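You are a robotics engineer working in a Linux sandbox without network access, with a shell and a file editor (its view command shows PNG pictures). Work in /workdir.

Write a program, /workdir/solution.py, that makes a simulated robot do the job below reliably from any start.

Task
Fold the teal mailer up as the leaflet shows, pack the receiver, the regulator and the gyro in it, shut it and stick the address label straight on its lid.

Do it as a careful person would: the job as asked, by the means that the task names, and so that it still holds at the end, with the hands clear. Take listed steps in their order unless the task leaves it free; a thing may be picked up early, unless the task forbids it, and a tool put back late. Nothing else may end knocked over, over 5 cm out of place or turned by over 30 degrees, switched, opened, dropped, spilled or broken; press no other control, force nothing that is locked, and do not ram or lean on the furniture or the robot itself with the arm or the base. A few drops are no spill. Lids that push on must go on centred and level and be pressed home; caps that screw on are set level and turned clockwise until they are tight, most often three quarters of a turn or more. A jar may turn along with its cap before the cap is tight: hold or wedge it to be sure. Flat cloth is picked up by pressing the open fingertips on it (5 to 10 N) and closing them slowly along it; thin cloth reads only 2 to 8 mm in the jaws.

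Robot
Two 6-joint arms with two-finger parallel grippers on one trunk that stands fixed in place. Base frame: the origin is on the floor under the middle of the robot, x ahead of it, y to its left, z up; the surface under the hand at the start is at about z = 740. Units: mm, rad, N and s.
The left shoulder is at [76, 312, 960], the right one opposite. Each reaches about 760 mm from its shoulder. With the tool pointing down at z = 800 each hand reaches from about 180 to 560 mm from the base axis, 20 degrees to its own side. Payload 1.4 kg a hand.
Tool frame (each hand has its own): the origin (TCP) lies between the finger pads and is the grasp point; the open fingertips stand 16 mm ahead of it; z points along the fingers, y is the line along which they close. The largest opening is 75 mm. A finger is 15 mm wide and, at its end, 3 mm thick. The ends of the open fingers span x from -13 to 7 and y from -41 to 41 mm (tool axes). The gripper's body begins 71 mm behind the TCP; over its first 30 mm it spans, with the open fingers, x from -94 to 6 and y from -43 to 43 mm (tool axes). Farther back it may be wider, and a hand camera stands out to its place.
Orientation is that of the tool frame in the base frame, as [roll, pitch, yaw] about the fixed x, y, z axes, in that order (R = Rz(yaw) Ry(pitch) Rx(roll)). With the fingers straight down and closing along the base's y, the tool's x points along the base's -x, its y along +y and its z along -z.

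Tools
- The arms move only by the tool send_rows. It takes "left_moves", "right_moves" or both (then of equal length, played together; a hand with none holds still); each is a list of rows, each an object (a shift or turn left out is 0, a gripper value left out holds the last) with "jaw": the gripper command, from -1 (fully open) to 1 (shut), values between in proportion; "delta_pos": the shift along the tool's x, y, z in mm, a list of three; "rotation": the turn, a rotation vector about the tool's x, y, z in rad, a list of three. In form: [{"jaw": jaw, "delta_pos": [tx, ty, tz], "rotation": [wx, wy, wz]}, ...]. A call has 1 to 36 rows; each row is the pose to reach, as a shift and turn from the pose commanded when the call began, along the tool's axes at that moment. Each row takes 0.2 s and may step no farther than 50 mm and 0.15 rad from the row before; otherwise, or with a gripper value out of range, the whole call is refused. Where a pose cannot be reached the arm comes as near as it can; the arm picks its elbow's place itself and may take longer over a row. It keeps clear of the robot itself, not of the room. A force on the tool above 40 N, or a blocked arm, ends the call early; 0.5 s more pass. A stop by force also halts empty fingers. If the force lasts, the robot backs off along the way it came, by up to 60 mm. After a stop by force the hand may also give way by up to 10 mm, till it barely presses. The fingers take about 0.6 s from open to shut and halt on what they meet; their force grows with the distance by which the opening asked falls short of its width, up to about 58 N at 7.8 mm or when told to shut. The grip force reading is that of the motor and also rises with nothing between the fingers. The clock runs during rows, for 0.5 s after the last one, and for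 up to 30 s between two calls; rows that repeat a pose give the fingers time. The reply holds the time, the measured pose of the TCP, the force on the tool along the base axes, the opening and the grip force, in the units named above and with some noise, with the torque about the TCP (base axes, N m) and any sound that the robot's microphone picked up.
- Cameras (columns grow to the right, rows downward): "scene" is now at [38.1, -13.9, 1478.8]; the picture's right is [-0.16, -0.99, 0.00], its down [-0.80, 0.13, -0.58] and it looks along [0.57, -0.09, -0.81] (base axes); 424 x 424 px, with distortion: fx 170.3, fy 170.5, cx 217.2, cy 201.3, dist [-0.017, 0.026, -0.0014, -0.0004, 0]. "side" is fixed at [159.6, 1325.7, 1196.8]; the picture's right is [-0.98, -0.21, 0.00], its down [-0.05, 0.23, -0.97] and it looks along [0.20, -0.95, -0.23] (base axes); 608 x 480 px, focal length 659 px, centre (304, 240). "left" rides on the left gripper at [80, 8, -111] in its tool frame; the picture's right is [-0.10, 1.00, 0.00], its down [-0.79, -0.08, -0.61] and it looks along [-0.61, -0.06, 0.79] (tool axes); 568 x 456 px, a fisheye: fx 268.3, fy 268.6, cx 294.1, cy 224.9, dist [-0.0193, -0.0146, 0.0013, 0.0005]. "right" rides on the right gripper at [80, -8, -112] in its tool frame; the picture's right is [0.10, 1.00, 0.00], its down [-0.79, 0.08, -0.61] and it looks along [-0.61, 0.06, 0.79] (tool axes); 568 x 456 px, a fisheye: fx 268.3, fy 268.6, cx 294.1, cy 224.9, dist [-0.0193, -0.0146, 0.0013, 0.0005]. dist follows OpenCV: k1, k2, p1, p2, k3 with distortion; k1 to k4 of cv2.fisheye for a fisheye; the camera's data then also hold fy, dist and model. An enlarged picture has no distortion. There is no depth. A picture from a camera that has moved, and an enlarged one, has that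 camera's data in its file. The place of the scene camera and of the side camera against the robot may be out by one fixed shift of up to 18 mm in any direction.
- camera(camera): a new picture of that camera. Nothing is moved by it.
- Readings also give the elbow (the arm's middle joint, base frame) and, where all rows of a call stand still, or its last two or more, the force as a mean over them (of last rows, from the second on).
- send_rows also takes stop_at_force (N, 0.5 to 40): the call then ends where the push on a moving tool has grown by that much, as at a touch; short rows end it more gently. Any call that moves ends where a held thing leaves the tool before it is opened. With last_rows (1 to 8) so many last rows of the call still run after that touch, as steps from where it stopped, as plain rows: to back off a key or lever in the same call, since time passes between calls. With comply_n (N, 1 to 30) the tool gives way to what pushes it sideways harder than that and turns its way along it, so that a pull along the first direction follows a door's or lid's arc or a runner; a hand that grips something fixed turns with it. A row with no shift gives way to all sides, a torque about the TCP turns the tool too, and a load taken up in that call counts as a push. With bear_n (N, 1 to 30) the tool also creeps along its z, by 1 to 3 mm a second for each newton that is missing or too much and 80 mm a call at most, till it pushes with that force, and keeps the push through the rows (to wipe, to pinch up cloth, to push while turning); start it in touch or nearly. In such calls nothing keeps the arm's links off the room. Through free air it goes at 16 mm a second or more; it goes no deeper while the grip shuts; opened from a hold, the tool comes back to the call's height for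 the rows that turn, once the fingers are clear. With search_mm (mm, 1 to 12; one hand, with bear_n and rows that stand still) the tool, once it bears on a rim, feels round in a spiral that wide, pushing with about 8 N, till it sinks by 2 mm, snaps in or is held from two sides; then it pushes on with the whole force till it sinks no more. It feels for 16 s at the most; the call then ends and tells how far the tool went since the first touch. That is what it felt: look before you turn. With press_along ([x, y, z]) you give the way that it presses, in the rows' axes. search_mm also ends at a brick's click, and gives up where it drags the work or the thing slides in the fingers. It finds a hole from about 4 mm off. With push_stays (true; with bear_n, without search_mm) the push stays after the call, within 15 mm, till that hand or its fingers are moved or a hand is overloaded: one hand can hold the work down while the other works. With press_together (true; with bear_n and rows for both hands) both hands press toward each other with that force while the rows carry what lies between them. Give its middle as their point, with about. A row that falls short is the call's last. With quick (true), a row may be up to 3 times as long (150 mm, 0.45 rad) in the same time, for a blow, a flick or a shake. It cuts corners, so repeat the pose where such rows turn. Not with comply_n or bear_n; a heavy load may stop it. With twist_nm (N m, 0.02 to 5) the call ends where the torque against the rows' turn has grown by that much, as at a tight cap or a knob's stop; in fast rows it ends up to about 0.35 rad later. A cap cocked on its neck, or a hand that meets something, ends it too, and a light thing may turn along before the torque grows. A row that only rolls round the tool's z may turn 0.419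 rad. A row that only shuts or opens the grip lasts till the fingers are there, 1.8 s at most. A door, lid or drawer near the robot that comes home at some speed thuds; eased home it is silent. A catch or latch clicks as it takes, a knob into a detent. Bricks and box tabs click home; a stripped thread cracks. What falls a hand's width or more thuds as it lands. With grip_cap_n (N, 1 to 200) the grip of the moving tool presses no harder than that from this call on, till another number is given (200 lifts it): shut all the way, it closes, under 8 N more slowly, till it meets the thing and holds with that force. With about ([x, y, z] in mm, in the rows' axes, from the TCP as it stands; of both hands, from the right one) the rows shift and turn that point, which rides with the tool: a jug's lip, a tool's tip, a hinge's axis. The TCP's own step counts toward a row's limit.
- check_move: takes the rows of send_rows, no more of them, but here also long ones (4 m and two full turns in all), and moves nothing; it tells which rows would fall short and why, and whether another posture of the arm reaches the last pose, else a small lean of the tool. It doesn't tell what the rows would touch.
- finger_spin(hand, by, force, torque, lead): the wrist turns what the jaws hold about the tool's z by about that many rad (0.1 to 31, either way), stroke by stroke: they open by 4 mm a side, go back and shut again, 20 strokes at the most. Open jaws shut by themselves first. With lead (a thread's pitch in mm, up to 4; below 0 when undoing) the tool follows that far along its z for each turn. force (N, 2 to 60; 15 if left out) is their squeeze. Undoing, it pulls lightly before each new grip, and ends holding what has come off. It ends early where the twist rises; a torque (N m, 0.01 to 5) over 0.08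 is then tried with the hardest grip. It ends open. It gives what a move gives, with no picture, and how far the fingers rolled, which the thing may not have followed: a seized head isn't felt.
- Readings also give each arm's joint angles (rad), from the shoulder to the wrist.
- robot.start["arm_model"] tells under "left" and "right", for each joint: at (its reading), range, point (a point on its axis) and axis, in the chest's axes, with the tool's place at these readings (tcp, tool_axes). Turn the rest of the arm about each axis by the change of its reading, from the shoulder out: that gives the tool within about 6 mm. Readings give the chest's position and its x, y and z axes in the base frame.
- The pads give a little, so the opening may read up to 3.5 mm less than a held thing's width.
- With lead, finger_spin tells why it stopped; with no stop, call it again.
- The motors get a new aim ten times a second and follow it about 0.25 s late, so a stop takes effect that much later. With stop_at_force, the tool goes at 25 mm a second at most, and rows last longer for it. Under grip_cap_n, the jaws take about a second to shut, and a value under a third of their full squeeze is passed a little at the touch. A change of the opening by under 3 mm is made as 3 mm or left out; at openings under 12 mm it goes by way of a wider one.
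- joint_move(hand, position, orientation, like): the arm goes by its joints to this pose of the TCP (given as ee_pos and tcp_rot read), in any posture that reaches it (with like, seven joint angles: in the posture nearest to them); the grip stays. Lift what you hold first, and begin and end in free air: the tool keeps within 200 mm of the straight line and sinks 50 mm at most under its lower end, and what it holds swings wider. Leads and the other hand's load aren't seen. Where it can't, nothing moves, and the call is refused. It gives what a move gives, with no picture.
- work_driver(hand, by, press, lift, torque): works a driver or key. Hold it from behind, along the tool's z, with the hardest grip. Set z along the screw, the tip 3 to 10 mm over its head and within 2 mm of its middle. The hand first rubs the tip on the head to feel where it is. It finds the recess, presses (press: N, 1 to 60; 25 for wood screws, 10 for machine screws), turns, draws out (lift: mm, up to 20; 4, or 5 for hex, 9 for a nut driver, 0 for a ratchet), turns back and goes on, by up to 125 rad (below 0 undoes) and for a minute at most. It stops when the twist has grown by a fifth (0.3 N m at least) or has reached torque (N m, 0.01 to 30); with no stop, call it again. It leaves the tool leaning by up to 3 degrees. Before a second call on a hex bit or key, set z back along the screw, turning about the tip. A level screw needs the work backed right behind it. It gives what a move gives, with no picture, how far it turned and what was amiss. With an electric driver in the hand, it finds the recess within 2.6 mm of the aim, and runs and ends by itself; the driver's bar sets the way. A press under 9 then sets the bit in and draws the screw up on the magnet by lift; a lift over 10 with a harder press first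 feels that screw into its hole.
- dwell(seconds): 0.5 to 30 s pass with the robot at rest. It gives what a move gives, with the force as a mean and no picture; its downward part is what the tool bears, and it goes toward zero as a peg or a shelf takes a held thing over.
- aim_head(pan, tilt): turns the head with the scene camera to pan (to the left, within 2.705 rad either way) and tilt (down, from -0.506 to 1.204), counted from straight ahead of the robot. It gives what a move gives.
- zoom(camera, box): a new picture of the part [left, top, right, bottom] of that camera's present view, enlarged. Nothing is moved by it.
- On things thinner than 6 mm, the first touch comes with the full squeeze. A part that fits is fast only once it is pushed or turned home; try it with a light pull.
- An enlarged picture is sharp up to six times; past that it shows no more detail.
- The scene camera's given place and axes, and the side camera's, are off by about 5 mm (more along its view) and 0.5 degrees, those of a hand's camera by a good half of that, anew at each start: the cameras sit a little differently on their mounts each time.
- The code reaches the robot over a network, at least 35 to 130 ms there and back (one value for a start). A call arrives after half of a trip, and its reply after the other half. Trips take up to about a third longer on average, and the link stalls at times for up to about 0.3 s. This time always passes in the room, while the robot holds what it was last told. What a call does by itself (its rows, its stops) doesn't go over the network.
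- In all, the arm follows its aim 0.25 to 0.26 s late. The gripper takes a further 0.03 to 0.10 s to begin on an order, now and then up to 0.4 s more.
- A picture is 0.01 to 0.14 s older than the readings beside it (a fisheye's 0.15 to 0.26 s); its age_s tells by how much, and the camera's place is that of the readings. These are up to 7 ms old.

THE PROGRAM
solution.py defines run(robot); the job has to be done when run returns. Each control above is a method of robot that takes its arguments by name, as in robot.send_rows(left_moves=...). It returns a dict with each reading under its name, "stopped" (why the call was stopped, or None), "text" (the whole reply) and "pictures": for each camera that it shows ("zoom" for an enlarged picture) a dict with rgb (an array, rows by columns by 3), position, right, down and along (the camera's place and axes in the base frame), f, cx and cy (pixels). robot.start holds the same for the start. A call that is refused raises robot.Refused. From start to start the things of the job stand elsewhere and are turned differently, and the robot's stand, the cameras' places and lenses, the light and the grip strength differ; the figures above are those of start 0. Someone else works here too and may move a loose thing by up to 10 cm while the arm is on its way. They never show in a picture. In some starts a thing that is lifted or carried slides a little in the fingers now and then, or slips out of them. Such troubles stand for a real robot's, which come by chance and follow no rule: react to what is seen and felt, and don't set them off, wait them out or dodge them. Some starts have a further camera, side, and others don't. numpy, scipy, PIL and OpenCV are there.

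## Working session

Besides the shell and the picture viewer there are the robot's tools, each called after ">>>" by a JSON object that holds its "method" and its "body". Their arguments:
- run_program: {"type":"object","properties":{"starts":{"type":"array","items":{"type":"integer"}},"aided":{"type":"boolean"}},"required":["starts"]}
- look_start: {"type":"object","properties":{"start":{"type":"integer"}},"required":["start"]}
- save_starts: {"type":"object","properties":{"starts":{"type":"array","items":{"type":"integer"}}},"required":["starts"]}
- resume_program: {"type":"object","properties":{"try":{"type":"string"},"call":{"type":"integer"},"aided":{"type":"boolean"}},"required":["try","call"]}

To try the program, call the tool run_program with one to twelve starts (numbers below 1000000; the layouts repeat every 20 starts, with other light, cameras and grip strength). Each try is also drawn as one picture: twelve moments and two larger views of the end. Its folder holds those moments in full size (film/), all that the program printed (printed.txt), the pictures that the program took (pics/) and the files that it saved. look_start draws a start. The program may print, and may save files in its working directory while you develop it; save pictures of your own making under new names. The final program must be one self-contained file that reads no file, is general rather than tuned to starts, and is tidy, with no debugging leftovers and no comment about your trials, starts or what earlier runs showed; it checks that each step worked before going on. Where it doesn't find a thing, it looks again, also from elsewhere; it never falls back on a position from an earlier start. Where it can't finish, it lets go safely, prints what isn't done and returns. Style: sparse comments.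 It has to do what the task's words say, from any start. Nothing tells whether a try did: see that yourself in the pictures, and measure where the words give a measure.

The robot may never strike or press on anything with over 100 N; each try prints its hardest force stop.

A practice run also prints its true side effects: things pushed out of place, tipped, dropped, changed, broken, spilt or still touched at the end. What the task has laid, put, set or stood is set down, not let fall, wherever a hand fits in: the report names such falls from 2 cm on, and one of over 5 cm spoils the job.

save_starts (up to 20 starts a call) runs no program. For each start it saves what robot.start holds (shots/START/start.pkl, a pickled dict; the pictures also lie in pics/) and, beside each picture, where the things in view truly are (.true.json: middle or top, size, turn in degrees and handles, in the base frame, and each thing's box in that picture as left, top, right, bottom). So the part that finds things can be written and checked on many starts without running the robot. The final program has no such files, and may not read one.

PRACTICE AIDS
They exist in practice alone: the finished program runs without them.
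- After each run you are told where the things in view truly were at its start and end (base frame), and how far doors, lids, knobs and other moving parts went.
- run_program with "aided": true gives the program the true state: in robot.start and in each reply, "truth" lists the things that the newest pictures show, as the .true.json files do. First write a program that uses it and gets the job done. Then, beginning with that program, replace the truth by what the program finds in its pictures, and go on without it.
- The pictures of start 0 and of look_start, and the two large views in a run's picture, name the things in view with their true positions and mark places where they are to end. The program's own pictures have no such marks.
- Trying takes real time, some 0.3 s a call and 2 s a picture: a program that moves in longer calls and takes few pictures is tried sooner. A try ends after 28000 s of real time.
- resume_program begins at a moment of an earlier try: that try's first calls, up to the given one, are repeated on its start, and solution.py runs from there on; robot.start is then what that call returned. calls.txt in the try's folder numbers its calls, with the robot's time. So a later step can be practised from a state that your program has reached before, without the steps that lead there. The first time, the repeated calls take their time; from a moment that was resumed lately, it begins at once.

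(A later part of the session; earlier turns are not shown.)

>>> {"method": "resume_program", "body": {"try": "094_start4", "call": 293, "aided": true}}

```text
start 4: the program ran to its end; ended at 765 s after 40 calls; force stops 0; side effects: none; picture: runs/099_start4/film.png
truly, at the start (base frame, mm): teal mailer middle [258.0, -112.0, 741.0], turned -104.0 degrees; receiver middle [343.0, 270.0, 752.0], turned -10.0 degrees; teal mailer inside top [262.0, -113.0, 743.0], turned -104.0 degrees; regulator middle [335.0, 195.0, 753.0], turned -3.0 degrees; gyro middle [351.0, 345.0, 752.0], turned -1.0 degrees; address label middle [328.0, -466.0, 815.0], turned -94.0 degrees; teal mailer back wall middle [343.0, -134.0, 741.0], turned to -0.0 degrees (shut 90.0, open 0.0); teal mailer left inner wall middle [306.0, 76.0, 741.0], turned to 0.0 degrees (shut 90.0, open 0.0); teal mailer left wall top middle [297.0, 43.0, 741.0], turned to 0.0 degrees (shut 90.0, open 0.0); teal mailer left back ear middle [370.0, -22.0, 741.0], turned to 0.0 degrees (shut 90.0, open 0.0); teal mailer left outer wall middle [289.0, 9.0, 741.0], turned to -0.0 degrees (shut 90.0, open 0.0); teal mailer lid middle [427.0, -155.0, 741.0], turned to -0.0 degrees (shut 90.0, open 0.0); teal mailer right back ear middle [314.0, -245.0, 741.0], turned to 0.0 degrees (shut 90.0, open 0.0); spares tray middle [343.0, 270.0, 746.0], turned -7.0 degrees; teal mailer front wall middle [173.0, -91.0, 741.0], turned to 0.0 degrees (shut 90.0, open 0.0); teal mailer right outer wall middle [227.0, -234.0, 741.0], turned to -0.0 degrees (shut 90.0, open 0.0)
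truly, at the end (base frame, mm): teal mailer middle [385.0, -10.0, 741.0], turned -92.0 degrees; teal mailer inside top [389.0, -10.0, 743.0], turned -92.0 degrees; address label middle [382.0, -17.0, 804.0], turned -91.0 degrees; sunscreen middle [215.0, 485.0, 781.0], turned -100.0 degrees; label feeder middle [375.0, -470.0, 777.0], turned -94.0 degrees; stopwatch middle [214.0, 566.0, 748.0], turned -75.0 degrees; field tray middle [345.0, 530.0, 755.0], turned 0.0 degrees; spares tray middle [346.0, 267.0, 746.0], turned -7.0 degrees; teal mailer right wall top middle [382.0, -100.0, 804.0], turned to 91.8 degrees (shut 90.0, open 0.0); teal mailer left wall top middle [388.0, 80.0, 804.0], turned to 92.7 degrees (shut 90.0, open 0.0); teal mailer right front ear middle [350.0, -99.0, 772.0], turned to 89.5 degrees (shut 90.0, open 0.0); teal mailer left front ear middle [356.0, 81.0, 772.0], turned to 89.9 degrees (shut 90.0, open 0.0); teal mailer right outer wall middle [382.0, -103.0, 773.0], turned to 89.6 degrees (shut 90.0, open 0.0); teal mailer left outer wall middle [388.0, 84.0, 773.0], turned to 89.6 degrees (shut 90.0, open 0.0); teal mailer right inner wall middle [382.0, -96.0, 773.0], turned to 87.6 degrees (shut 90.0, open 0.0); teal mailer left inner wall middle [388.0, 76.0, 773.0], turned to 86.6 degrees (shut 90.0, open 0.0)
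truly, parts that move: teal mailer back wall turns from 90 (shut) to 0 (open) degrees: -0 at the start, -0 to 91.2 on the way, 91 at the end; teal mailer left inner wall turns from 90 (shut) to 0 (open) degrees: 0 at the start, 0 to 86.6 on the way, 86.6 at the end; teal mailer left wall top turns from 90 (shut) to 0 (open) degrees: 0 at the start, 0 to 92.8 on the way, 92.7 at the end; teal mailer left back ear turns from 90 (shut) to 0 (open) degrees: 0 at the start, 0 to 0 on the way, 0 at the end; teal mailer left outer wall turns from 90 (shut) to 0 (open) degrees: -0 at the start, -0 to 89.6 on the way, 89.6 at the end; teal mailer lid turns from 90 (shut) to 0 (open) degrees: -0 at the start, -0 to 91.5 on the way, 91.4 at the end; teal mailer right back ear turns from 90 (shut) to 0 (open) degrees: 0 at the start, 0 to 0 on the way, 0 at the end; teal mailer front wall turns from 90 (shut) to 0 (open) degrees: 0 at the start, 0 to 89.4 on the way, 89.4 at the end
```

```bash
cd /workdir && ./o 99; ls runs/099*/pics
```

```text
  spot white [ 327.3 -465.7  816.4] -94.1 0.92 104 0.93
label ((5.621049053513201), 1, 30, (10, 10), (5, 40))
  spot white [ 331.  -468.6  816.7] -93.3 0.65 91 0.81
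[301] label  r 27,-24,6 d 4,2,0 F 1,-1,0 
[303] peeled  r 20,-36,66 d 1,-1,-1 F 0,0,-1 l -854,-160,138 d -2,1,-5 F 0,0,-2 
   label [454.2 -54.2 124. ] 0.0 26 [844.0, 885.0]
[307] over  r 6,-26,131 d -2,2,3 F -1,0,2 l -148,29,143 d -2,1,7 F 1,-2,0  L=91
   label [ -7.9  -3.3 107. ] 2.0 48 [812.0, 883.0]
MARK 307
[309] 1  r 6,-25,119 d -2,1,3 F -1,0,2 l -148,29,143 d -2,1,7 F -1,-2,0 box 0,1,1 0 L=91 T=88
   label [-9.  -1.3 97. ] 1.0 45 [805.0, 871.0]
[311] 0.75  r 16,-26,109 d -3,1,4 F -1,0,1 l -148,29,143 d -2,1,7 F -1,-2,0  L=91 T=88
   label [-0.9 -2.  92. ] 0.0 40 [804.0, 862.0]
[313] 0.5  r 22,-26,100 d -2,1,3 F 0,0,1 l -148,29,143 d -2,1,7 F 0,-2,1 box 0,1,1 0 L=91 T=88
   label [ 1.1 -2.  87. ] 0.0 33 [804.0, 853.0]
[315] 0.25  r 27,-27,88 d -3,2,4 F -1,0,1 l -148,29,143 d -2,1,7 F 1,-1,0  L=91 T=88
   label [ 3.1 -1.9 81. ] 0.0 22 [804.0, 841.0]
[317] 0  r 29,-27,76 d -3,2,3 F 0,0,1 l -148,29,143 d -2,1,7 F 0,-2,1  L=91 T=88
   label [ 4.1 -2.9 75. ] 1.0 7 [803.0, 829.0]
[320] pinned  r 29,-27,76 d -3,2,3 F -1,-1,1 l -7,6,64 d 2,4,1 F -1,-1,13  L=91 T=88
   label [ 4.1 -2.9 75. ] 1.0 10 [803.0, 829.0]
[322] opened  r 28,-26,82 d -3,1,1 F -1,1,-1 w12 l -7,6,64 d 2,4,1 F -1,0,14 box 0,1,1 0 L=91 T=88
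   label [ 3.1 -2.9 80. ] 0.0 24 [802.0, 839.0]
[323]  ! right hand out of reach, approached as far as the arm can: row 8 (row 8: the arm would meet the robot's body; short by 3.0 mm and 0.0 rad)
[324] out  r 35,-46,92 d 0,0,0 F 0,2,-2 w12 l -7,6,64 d 2,4,1 F 0,0,13 box 0,1,1 0 L=91 T=88
   label [ 7.1 -2.8 69. ] 1.0 14 [802.0, 818.0]
[325]  ! right hand out of reach, approached as far as the arm can: row 1 (row 1: the arm would meet the robot's body; short by 14.0 mm and 0.017 rad)
[327] stuck  r 236,-42,171 d -6,2,-1 F -1,0,0 l -5,7,65 d -1,-1,0 F -1,0,8 box 2,2,1 0 L=92 T=88
   label [ 7.1 -2.8 65. ] 1.0 7 [802.0, 810.0]
[332] dabbed  r 236,-41,173 d -6,1,-3 F 1,0,-1 l -147,9,154 d -3,-9,-4 F 1,3,0 box 2,2,1 0 L=91 T=88
   label [ 7.1 -2.8 63. ] 1.0 2 [802.0, 806.0]
MARK 333
347_zoom.json
347_zoom.png
349_zoom.json
349_zoom.png
353_right.json
353_right.png
357_zoom.json
357_zoom.png
361_zoom.json
361_zoom.png
363_zoom.json
363_zoom.png
365_zoom.json
365_zoom.png
367_zoom.json
367_zoom.png
369_zoom.json
369_zoom.png
372_zoom.json
372_zoom.png
375_zoom.json
375_zoom.png
377_zoom.json
377_zoom.png
379_zoom.json
379_zoom.png
382_zoom.json
382_zoom.png
388_zoom.json
388_zoom.png
```

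```bash
cd /workdir && ./mont 99 4 380 357 361 363 367 371 372 375 377 379 382 388 2>&1 | tail -2
```

```text
(1520, 1140) 10
```

View /workdir/pics/a.png

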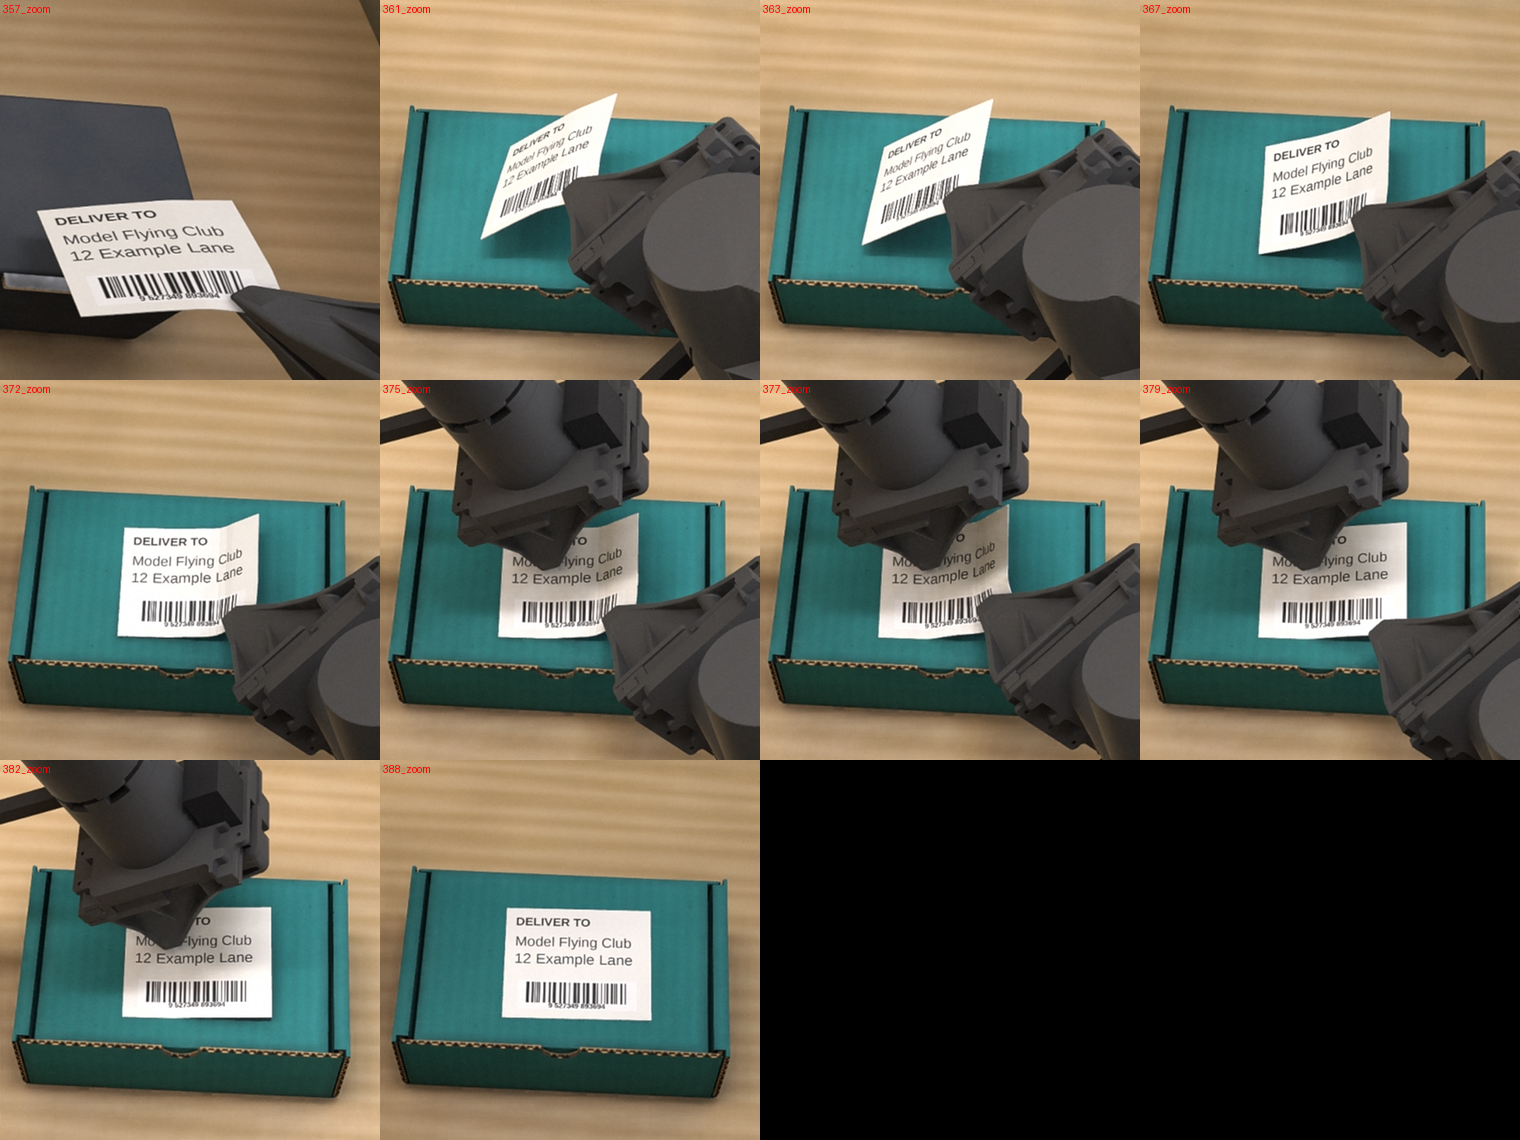

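```bash
cd /workdir && cat runs/08[3-9]_*/out.txt runs/09*/out.txt 2>/dev/null | grep ' ! ' | sed -E 's/^\[[0-9]+\] +! //; s/[0-9]+(\.[0-9]+)?/N/g' | cut -c1-200 | sort | uniq -c | sort -rn | head -30; cat sh; ls runs | tail -30 | tr '\n' ' '
```

```text
      9 heard: click, click
      7 stopped in row N (right hand): the held thing left the tool; the commanded pose is now the measured one
      5 right hand out of reach, approached as far as the arm can: row N (row N: the arm would meet the robot's body; short by N mm and N rad)
#!/bin/bash
# sh run start from-stage to-stage
sed -n "/^STAGE $3/,/^STAGE $((${4:-$3}+1))/p" /workdir/runs/$(printf %03d $1)_start$2/out.txt | grep -v '^MARK\|^STAGE\|^  File\|^    \|^Traceback' | sed 's/np.float64//g' | cut -c1-${W:-170}
082_start12 082_start14 082_start16 082_start4 082_start7 082_start9 083_start0 083_start12 083_start14 083_start15 083_start17 083_start4 083_start7 083_start9 084_start7 085_start4 086_start4 087_start4 088_start4 089_start4 090_start4 091_start4 092_start4 093_start4 094_start4 095_start4 096_start4 097_start4 098_start4 099_start4 
```

```bash
cd /workdir && W=200 ./o 83 0 | head -150
```

```text
STAGE 0
head [-7.   2.9 11.7] [ 0.  -0.2 -0.4] 401 0.9950372208412034 worst 3.2043751811579275
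  locate False [0. 0.] -0.0 {} 404 0.99
corridor -395.0 280.0 708.4731470986337 400.0
clock 46.4
MARK 39
STAGE 1
start ((0.0), -1, [342.41384463153656, -90.02643479190374, 740.0], 0)
[45] pried  l 91,177,32 d -5,6,14 F 13,-4,4 w61 box -4,-8,2 0 Lw=33
[46] free  l 111,181,50 d 0,2,2 F -2,3,0 w60 box -4,-8,2 0 Lw=13
[48] pinch  l 98,184,25 d 1,2,-1 F 2,-1,1 w2 box -4,-8,2 0 Lw=55
[52] top  l 99,79,127 d 1,-4,-3 F 1,4,-1 w2 box -3,-8,5 1 t2 Lw=55 Ro=2 Rfe=2 B=61 L=5
[54] rest  l 100,134,99 d -1,3,1 F 0,-1,0 w2 box 4,-2,2 3 Lw=54 B=36 L=6
[55] carried  l 95,137,100 d 4,0,-1 F 0,-1,1 w2 box 17,4,3 5 t1 Lw=51 L=5 B=37
  locate False [ 13.5 -19.7] 4.5 {'back': 40} 298 0.96
[56] located  l 105,132,100 d 4,1,-1 F 0,-1,1 w2 box -3,-9,3 1 t1 Lw=51 L=5 B=37
[60] upright  l 105,19,113 d 2,0,4 F -3,4,1 w2 box 9,3,2 4 t1 Lw=37 B=96
[61] top  l 105,-67,204 d 6,3,-3 F -3,3,-1 w2 box 10,-29,53 4 t65 Lw=25 F=65 B=49
[63] untwisted  l 106,-35,216 d 5,-1,-2 F -2,-1,-3 w2 box 10,-28,53 4 t64 Lw=-30 F=64 B=52
[68] free  l 168,-38,153 d 2,-2,-3 F 0,2,0 box 7,6,1 4 
  locate False [15.1 -9. ] 3.1 {'front': 29, 'back': 45} 311 0.97
[69] located  r 158,-62,152 d -1,-1,-2 F -2,0,0 box -4,-8,1 0 
clock 131.0
MARK 69
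STAGE 2
[74] over  r 35,16,35 d -1,-1,3 F 0,-5,4 w75 box -4,-7,1 0 F=137 B=46 Lfe=-4 Rfe=-4
[75] free  r 63,-43,103 d 1,-1,0 F 0,1,-1 w74 box -4,-7,1 0 B=46 F=78
  locate False [ 0.5 -0.2] 0.2 {'front': 67, 'back': 45} 269 0.96
[76] located  r 63,-44,103 d 1,-1,0 F 0,1,-1 w74 box -4,-8,1 0 B=46 F=78
[80] tuck  r 61,-73,133 d -3,9,4 F 1,2,1 box -4,-8,2 0 L=6
[81] wall  r 45,5,62 d -3,0,5 F 0,-2,2 box -4,-8,2 0 L=4 B=133 F=78
[82] (7, 141)  r 45,-1,48 d -4,-9,4 F -1,5,5 box -4,-8,1 0 L=10 B=141 Rbe=-7 F=78
[83] (9.5, 145)  r 45,-4,44 d -4,-6,8 F 0,4,8 box -4,-9,1 0 L=11 B=143 Rbe=-13 F=78
[84] (11.5, 147)  r 45,-6,42 d -4,-4,10 F -1,4,8 box -4,-9,1 0 L=11 B=145 Rbe=-18 F=78
[85] over  r 46,-8,39 d -4,-3,13 F -1,4,6 box -4,-9,1 0 L=10 B=148 Rbe=-27 F=78
[86] free  r 148,112,177 d 0,-1,-1 F -1,-5,-1 box -4,-9,2 0 Lbe=-10 Rbe=-10
  locate False [4.8 0.1] -0.3 {'front': 67, 'back': 89} 197 0.86
[88] located  r 188,-45,150 d 1,1,0 F 1,2,0 box -4,-13,2 1 Rbe=-10
clock 186.3
MARK 88
STAGE 3
[91] holds  l 170,-44,172 d 1,-1,-2 F 2,0,0 w75 r -59,-61,34 d 3,3,4 F 0,0,18 w2 box -4,-9,2 2 F=87 Rbe=-10 B=81
[93] shifted  l 134,-52,172 d 1,-2,-2 F 0,0,-1 w75 r -61,-59,34 d 5,1,4 F -1,0,16 w2 box 1,-6,1 0 F=86 Rbe=-10 B=81
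  locate False [ 2.6 -4.1] -0.3 {'back': 82} 267 0.92
[94] located  l 137,-55,172 d 1,-2,-2 F 0,0,-1 w75 box -3,-9,1 0 F=86 Rbe=-10 B=81
[97] back  l 57,54,39 d 1,-9,-5 F 1,-1,1 box -3,-9,1 0 Lbe=152 F=86 B=62
[98] free  l 155,15,83 d 2,-1,1 F -1,1,-1 box -3,-9,1 0 F=86 Lbe=88
[100] stood  l 56,55,181 d 2,8,2 F 0,-1,0 box -3,-9,2 0 F=86 L=2 Rbe=-10 B=92
[101] free  l 199,3,169 d 1,-3,1 F 0,1,-1 box -3,-9,2 0 F=86 Rbe=-10 B=86
[104] front  l 61,-43,27 d 1,11,4 F 1,-1,1 box -3,-9,2 0 Lfe=169 F=86 Lbe=88 B=86 Rbe=-10
[105] free  l 157,-34,86 d 0,-1,-1 F -1,0,-1 box -3,-9,2 0 F=86 Lfe=98 Lbe=88
[106] ears  l 157,-34,86 d 0,-1,-1 F -1,0,-1 box -3,-9,2 0 F=86 Lfe=98 Lbe=88
[109] pried  l 176,-2,53 d -2,2,3 F 7,0,5 w41 box -3,-9,1 0 Li=46 F=86 Lt=11 Lbe=88 Lfe=98
[110] free  l 203,1,58 d 2,-1,1 F 0,0,-1 w40 box -3,-9,1 0 Li=20 F=86 Lbe=88 Lfe=98
[112] under  l 224,-7,-1 d -14,3,7 F 5,-2,3 box -3,-9,1 0 Li=18 F=86 Rbe=-10 B=86 Lfe=98
[113] half  l 122,0,98 d 6,-4,-6 F 1,-1,2 box -3,-8,1 0 Li=41 Lt=11 F=86 Lo=56 Lfe=98 Lbe=88
[114] raised  l 94,2,63 d -5,-6,-6 F 8,-5,9 box -3,-8,1 0 Lt=2 Li=20 Lo=91 Lfe=107 Lbe=101 F=86
[116] rolled  l 95,-11,27 d 1,4,7 F -1,1,2 w66 box -3,-8,1 0 Lo=88 Li=54 F=86
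[119] shut  l 89,-6,21 d 1,-4,-1 F 0,-1,3 w9 box -3,-8,2 0 Li=111 Lt=69 F=86 B=84
[121]  ! heard: click, click
[121] slid  l 91,-7,10 d -1,-3,3 F 0,2,13 w10 box -3,-8,1 0 Li=99 Lt=82 F=86 B=86
[123] let go  l 84,-7,77 d 2,-1,1 F -1,0,1 box -3,-8,2 0 Lt=81 Li=98 F=87
[124] pressed  l 85,-10,61 d 1,4,5 F 0,-2,22 box -3,-8,1 0 F=86
  locate False [-0.7  1. ] 0.2 {} 268 0.96
[129] located  r 232,-41,168 d -1,0,2 F 0,-2,-1 box -3,-8,1 0
clock 297.1
MARK 129
STAGE 4
[132] holds  r 232,-40,169 d -1,0,1 F 0,-1,0 l -57,-58,35 d 1,0,3 F 1,0,17 w2 box -3,-9,2 0 F=87
[134] shifted  r 235,-38,169 d -1,0,1 F 0,-1,0 l -57,-60,35 d 1,2,3 F -1,-1,17 w2 box -3,-11,2 0
  locate False [-2.8 -0.9] -0.3 {} 234 0.97
[135] located  r 234,-34,169 d -1,0,1 F 0,-1,0 box -4,-8,2 0
[138] back  r 60,46,33 d -2,-1,1 F 0,-1,2 box -4,-7,2 0 Rbe=165
[139] free  r 157,15,83 d -1,-1,1 F -2,0,-1 box -4,-7,2 0
[142] front  r 61,-41,27 d 0,9,4 F 1,1,2 box -4,-7,2 0 Rfe=170 Rbe=96
[143] free  r 158,-33,87 d -1,-2,-3 F -1,1,0 box -4,-7,2 0 Rfe=99
[144] ears  r 158,-33,87 d -1,-2,-3 F -1,1,0 box -4,-7,2 0 Rfe=99
[147] pried  r 162,-2,54 d 12,2,2 F 4,1,0 w40 box -4,-6,2 1 Ri=46 Rt=16 F=87 Ro=5 Rfe=99
[148] free  r 204,0,61 d 1,0,-2 F 1,0,-2 w40 box -4,-6,2 1 Ri=21 Rt=5
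[150] under  r 218,-6,3 d -8,2,4 F 4,1,2 box -4,-6,2 1 Ri=21 Rt=4
[151] half  r 125,-1,97 d 3,-3,-4 F 2,-1,2 box -4,-6,2 1 Ri=40 Rt=14 Ro=51 Rfe=99
[152] raised  r 91,0,64 d -3,-4,-6 F 7,-3,6 box -4,-6,1 1 Rt=6 Ri=21 Ro=91 Rfe=99 Rbe=98
[154] rolled  r 95,-13,29 d 1,7,4 F -1,1,3 w66 box -4,-6,2 1 Rt=98 Ri=48
[157] shut  r 82,-8,24 d 8,-2,-4 F 2,-1,4 w19 box -4,-6,2 1 Ri=76 F=87
[158] shut  r 88,-7,24 d 2,-3,-4 F 0,-1,2 w9 box -4,-5,2 0 t1 Ri=112 Rt=68 F=87
[160]  ! heard: click, click
[160] slid  r 90,-9,12 d 0,-1,1 F -2,0,13 w10 box -4,-5,1 0 Ri=99 Rt=81 F=87
[162] let go  r 84,-10,79 d 2,2,-1 F 2,-2,0 box -4,-5,3 0 t2 Rt=81 Ri=98
[163] pressed  r 87,-12,61 d -1,6,5 F 0,1,22 box -4,-5,1 0 F=87
[167] shifted  r 219,-42,174 d 2,-2,-4 F 0,-1,-1 l -58,-58,35 d 2,0,3 F -2,-2,17 w2 box -6,-6,3 1 t1
  locate False [0.9 2.1] 0.3 {} 236 0.96
[171] located  r 230,-42,171 d 2,0,-1 F 0,-2,0 box -3,-8,1 1
clock 406.8
MARK 171
STAGE 5
  spot green [544.2 287.5 743.3] 18.0 0.81 57 0.9
  spot yellow [518.4 358.1 743.4] 27.1 0.83 51 0.86
  spot blue [569.8 216.6 743.8] 24.1 0.8 54 1.0
  spot green [550.1 290.2 737.8] 16.7 0.75 57 0.98
[182] ('grip', 31)  l 295,152,5 d 2,-1,-3 F -1,0,3 w34 box -3,-8,1 1
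  locate False [ 0.2 -0. ] 0.0 {} 234 0.97
[188] down  l 0,-3,6 d 0,2,1 F 0,0,5 w34 box -3,-8,1 1
  spot green [393.7  -7.4 743. ] 0.4 0.73 48 0.77
  spot yellow [523.  362.1 739.2] 26.4 0.79 46 0.87
[199] ('grip', 31)  l 369,126,5 d 0,-2,-1 F 0,-1,2 w29 box -3,-8,1 1
  locate False [0. 0.] -0.0 {} 245 0.96
[205] down  l -49,-2,8 d 1,1,-1 F 0,-1,6 w29 box -3,-8,1 1
  spot yellow [393.7 -56.5 742.7] -0.7 0.71 39 0.65
  spot blue [576.5 217.  738.8] 23.8 0.68 49 0.98
[216] ('grip', 31)  l 223,179,6 d 1,-2,-3 F 0,0,2 w31 box -4,-8,1 1
  locate False [0.4 0.9] 0.0 {} 223 0.97
[222] down  l 47,-3,7 d 1,2,0 F 0,-1,9 w31 box -3,-9,1 1
  spot blue [392.8  39.2 742.7] -0.4 0.67 42 0.98
  locate False [ 0.6 -1.2] -0.0 {} 233 0.97
clock 494.9
MARK 227
STAGE 6
[230] holds  r 390,-176,212 d 0,1,-2 F 0,0,0 l -57,-59,34 d 1,1,4 F 0,-1,18 w2 box -2,-10,3 -0 t2
[232] pinch  r 113,57,120 d 1,4,3 F 1,-2,1 w2 box -2,-10,3 1 t1
[234] over  r 70,29,121 d 1,3,3 F 3,-1,-2 w2 box -2,-9,3 1 t1 Rw=112 L=-3
[235] free  r 119,-4,168 d 3,-1,-5 F -1,2,0 w30 box -2,-9,4 1 t2 Rw=62
[237] swept  r 54,42,127 d 2,5,-1 F 2,1,-1 w34 box -2,-9,3 1 t1 Rw=134 L=-2
[239] over  r 49,55,125 d -1,2,1 F 2,0,2 w7 box -2,-8,2 1 Rw=172
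[240] free  r 158,30,151 d 2,0,-1 F 0,0,-1 w60 box -2,-8,2 1 t1
[241] wing  r 158,30,151 d 2,0,-1 F 0,0,-1 w60 box -2,-8,2 1 t1
  locate False [-1.2 -0.3] 0.0 {} 246 0.96
[247] holds  l 230,-39,169 d 1,1,1 F 0,-1,0 r -58,-60,35 d 2,1,3 F 2,0,17 w2 box -4,-10,3 1 t2
[249] pinch  l 112,56,116 d 2,5,7 F 1,-1,0 w2 box -4,-10,3 1 t2
[251] over  l 71,29,119 d 0,3,5 F 3,-2,0 w2 box -3,-9,3 1 t2 Lw=112 L=-3
[252] free  l 119,-5,166 d 3,0,-4 F -1,0,0 w30 box -3,-9,4 1 t3 Lw=62
[254] swept  l 53,41,122 d 3,6,4 F 0,-3,0 w34 box -3,-9,3 1 t1 Lw=135 L=-2
[256] over  l 47,55,122 d 1,2,4 F 2,0,0 w7 box -3,-9,2 1 Lw=172
[257] free  l 158,29,147 d 2,1,3 F 0,1,-1 w60 box -3,-9,2 1 t1
[258] wing  l 158,29,147 d 2,1,3 F 0,1,-1 w60 box -3,-9,2 1 t1
[260] pinch  l 55,69,202 d 3,2,3 F 1,0,0 w2 box -3,-9,2 1 t1 L=-6
[262] over  l 56,75,169 d 2,2,-3 F 2,-2,2 w2 box -3,-8,1 1 F=87 T=101 L=-16
[263] free  l 121,16,213 d 0,0,-3 F -2,2,-1 w24 box -2,-8,2 1 t1 T=57
  locate False [ 1.  -1.2] -0.2 {'tuck': 44} 166 0.92
[267] located  r 228,-40,170 d 1,0,0 F 0,-1,-1 box -3,-10,1 1
clock 617.6
MARK 267
STAGE 7
[269] start  r -12,63,198 d 2,1,-1 F -1,1,1 w51 l -28,63,46 d -2,1,3 F 0,3,0 box -3,-10,1 1 T=57 L=-3
[270] ((7, 108, 3), array([ 0. ,  1.6, -3.4]))  r -12,43,174 d 2,-13,-10 F 1,1,7 w38 l -28,58,45 d -2,7,4 F -1,1,0 box -3,-14,1 1 T=58 L=13
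[271] ((50, 108), array([ 0. ,  1.4, -3.8]))  r -5,-33,107 d -5,6,9 F -2,2,1 w35 l -29,55,46 d -1,10,3 F 1,3,-2 box 0,-24,1 2 L=70 T=56
[272] ((62, 108), array([ 0. ,  2.2, -3.4]))  r -4,-35,91 d -6,1,6 F 0,0,2 w35 l -28,49,46 d -2,16,3 F 0,-1,0 box 0,-24,1 2 L=80 T=56
[273] ((72, 107), array([ 0. ,  2.7, -3. ]))  r -7,-34,85 d -3,-4,-4 F 0,0,4 w35 l -27,47,46 d -3,17,3 F 0,1,1 box 0,-24,1 2 L=85 T=53
[274] rolled  r -8,-59,82 d -2,10,6 F 0,-1,2 w35 box 0,-47,1 2 L=84 T=53
[275] opened  r -8,-66,78 d -2,8,5 F 1,-1,0 w50 box 1,-56,1 -0 L=84 T=52
[276] down  r -8,-67,72 d -2,2,-6 F 3,1,10 w60 box 1,-59,1 -0 L=87 T=41
```

```bash
cd /workdir && python3 - <<'E'
import pickle,glob
for f in ('runs/094_start4/log.pkl','runs/099_start4/log.pkl'):
    L=pickle.load(open(f,'rb'))
    print([r['stopped'] for n,k,r in L if r.get('stopped')])
E
grep -l "force stop" runs/*/printed.txt 2>/dev/null | head -3; cat runs/0[0-7]*/printed.txt runs/0[0-7]*/out.txt 2>/dev/null | grep -o 'stopped in row.*' | sed -E 's/[0-9]+(\.[0-9]+)?/N/g' | cut -c1-140 | sort | uniq -c | sort -rn | head; sed -n 120,200p dev/dry.py; cat dev/d5.py; cat dev/d4.py
```

```text
['stopped in row 4 (right hand): the held thing left the tool; the commanded pose is now the measured one']
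[]
      6 stopped in row N (right hand): the force on the tool passed its limit at N N (the readings are from after the stop); the commanded pose is n
      4 stopped in row N (left hand): the force on the tool passed its limit at N N (the readings are from after the stop); the commanded pose is no
      3 stopped in row N (left hand): the held thing left the tool; the commanded pose is now the measured one
      2 stopped in row N (right hand): the held thing left the tool; the commanded pose is now the measured one
      1 stopped in row N (right hand): the arm was blocked (hand on something outside); the commanded pose is now the measured one
      1 stopped in row N (right hand): the arm was blocked (arm near the robot's body); the commanded pose is now 
      1 stopped in row N (left hand): the force on the tool passed its limit at N N (the readings are from after th
      1 stopped in row N (left hand): the arm was blocked (hand on something outside); the commanded pose is now the m
        if A: cur={(n.replace('+','-') if sd<0 else n):v for n,v in A.items()}
        s.was.append(cur)
    LAST.clear(); return _go(s,sd,work,hold,**k)
Job.go=go
_grip=Job.grip
def grip(s,back,front=0,*a,**k):
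    w=_grip(s,back,front,*a,**k); w.A['tip']=front; LAST['tip']=front; return w
Job.grip=grip
def done(b,**A): b.A.update({k.replace('_',' ').replace('P','+').replace('N','-'):v for k,v in A.items()}); b.wa={}; LAST.clear()

def spot(s,cam,colour,shape,centre,*a,**k):
    n={'green':'receiver','blue':'regulator','yellow':'gyro','white':'address label'}[colour]; t=s.truth[n]
    return V(*t['centre'][:2],centre[2]),rz(np.radians(t['yaw']))
Job.spot=spot
_put=Job.put; _pick=Job.pick
def pick(s,name,*a):
    s.B.pop(name); s.picking=True; s.width=lambda h:PARTS[name][1][1]; r=_pick(s,name,*a); s.picking=False; del s.width; return r
def put(s,name,*a):
    s.width=lambda h:PARTS[name][1][1]; _put(s,name,*a); del s.width; s.truth[name]['centre']=s.O
Job.put=put; Job.pick=pick
def after(name,f):
    old=getattr(Job,name)
    def g(s,*a,**k):
        LAST.clear(); r=old(s,*a,**k); s.A.update(f(s,*a) or {}); s.wa={}; LAST.clear(); return r
    setattr(Job,name,g)
_cb=Job.press
def press(s,*a,**k):
    for w in k.get('work') if isinstance(k.get('work'),list) else []: w.A={}
    return _cb(s,*a,**k)
Job.press=press
after('choose_start',lambda s:{})
after('break_front',lambda s,sd:{'front':26,'back':45,'wing'+TAG[sd]:0})
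after('crease_front',lambda s,*a:{'front':85}); after('crease_back',lambda s,*a:{'back':86})
after('fold_ear',lambda s,sd,w:{w+' ear'+TAG[sd]:86})
after('roll_side',lambda s,sd:WALLS[sd]); after('twist_wing',lambda s,sd:{'wing'+TAG[sd]:67}); after('squeeze_wing',lambda s,sd:{'wing'+TAG[sd]:98})
after('fold_tuck',lambda s,sd:{'tuck':52}); after('flatten_tuck',lambda s,sd:{'tuck':92,'lid':0}); after('shut_lid',lambda s,sd:{'tuck':90,'lid':90,'back':90}); after('label_grasp',lambda *a:{})
Job.seat=(lambda old:lambda s,sd:old(s,sd) or True)(Job.seat)
from dry import *
import io,contextlib
n=int(sys.argv[1]); b=Job(n); b.verbose=False
for k in range(int(max(sys.argv[2]))+1):
    b.verbose=str(k) in sys.argv[2]
    if b.verbose: b.stage(k)
    else:
        with contextlib.redirect_stdout(io.StringIO()): b.stage(k)
from dry import *
import io,contextlib
for n in map(int,sys.argv[1].split(',')):
    b=Job(n); b.verbose=False; b.slack=.6; print('==',n,LAY[n],end=' ')
    for k in range(int(max(sys.argv[2]))+1):
        with contextlib.redirect_stdout(io.StringIO()) as f: b.stage(k)
        o=b.sumup()+''.join(l for l in f.getvalue().replace('np.float64','').split('\n') if l.startswith(('label','start')))
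        if o and str(k) in sys.argv[2]: print('  ',k,o)
    print('   time',round(b.time))
```

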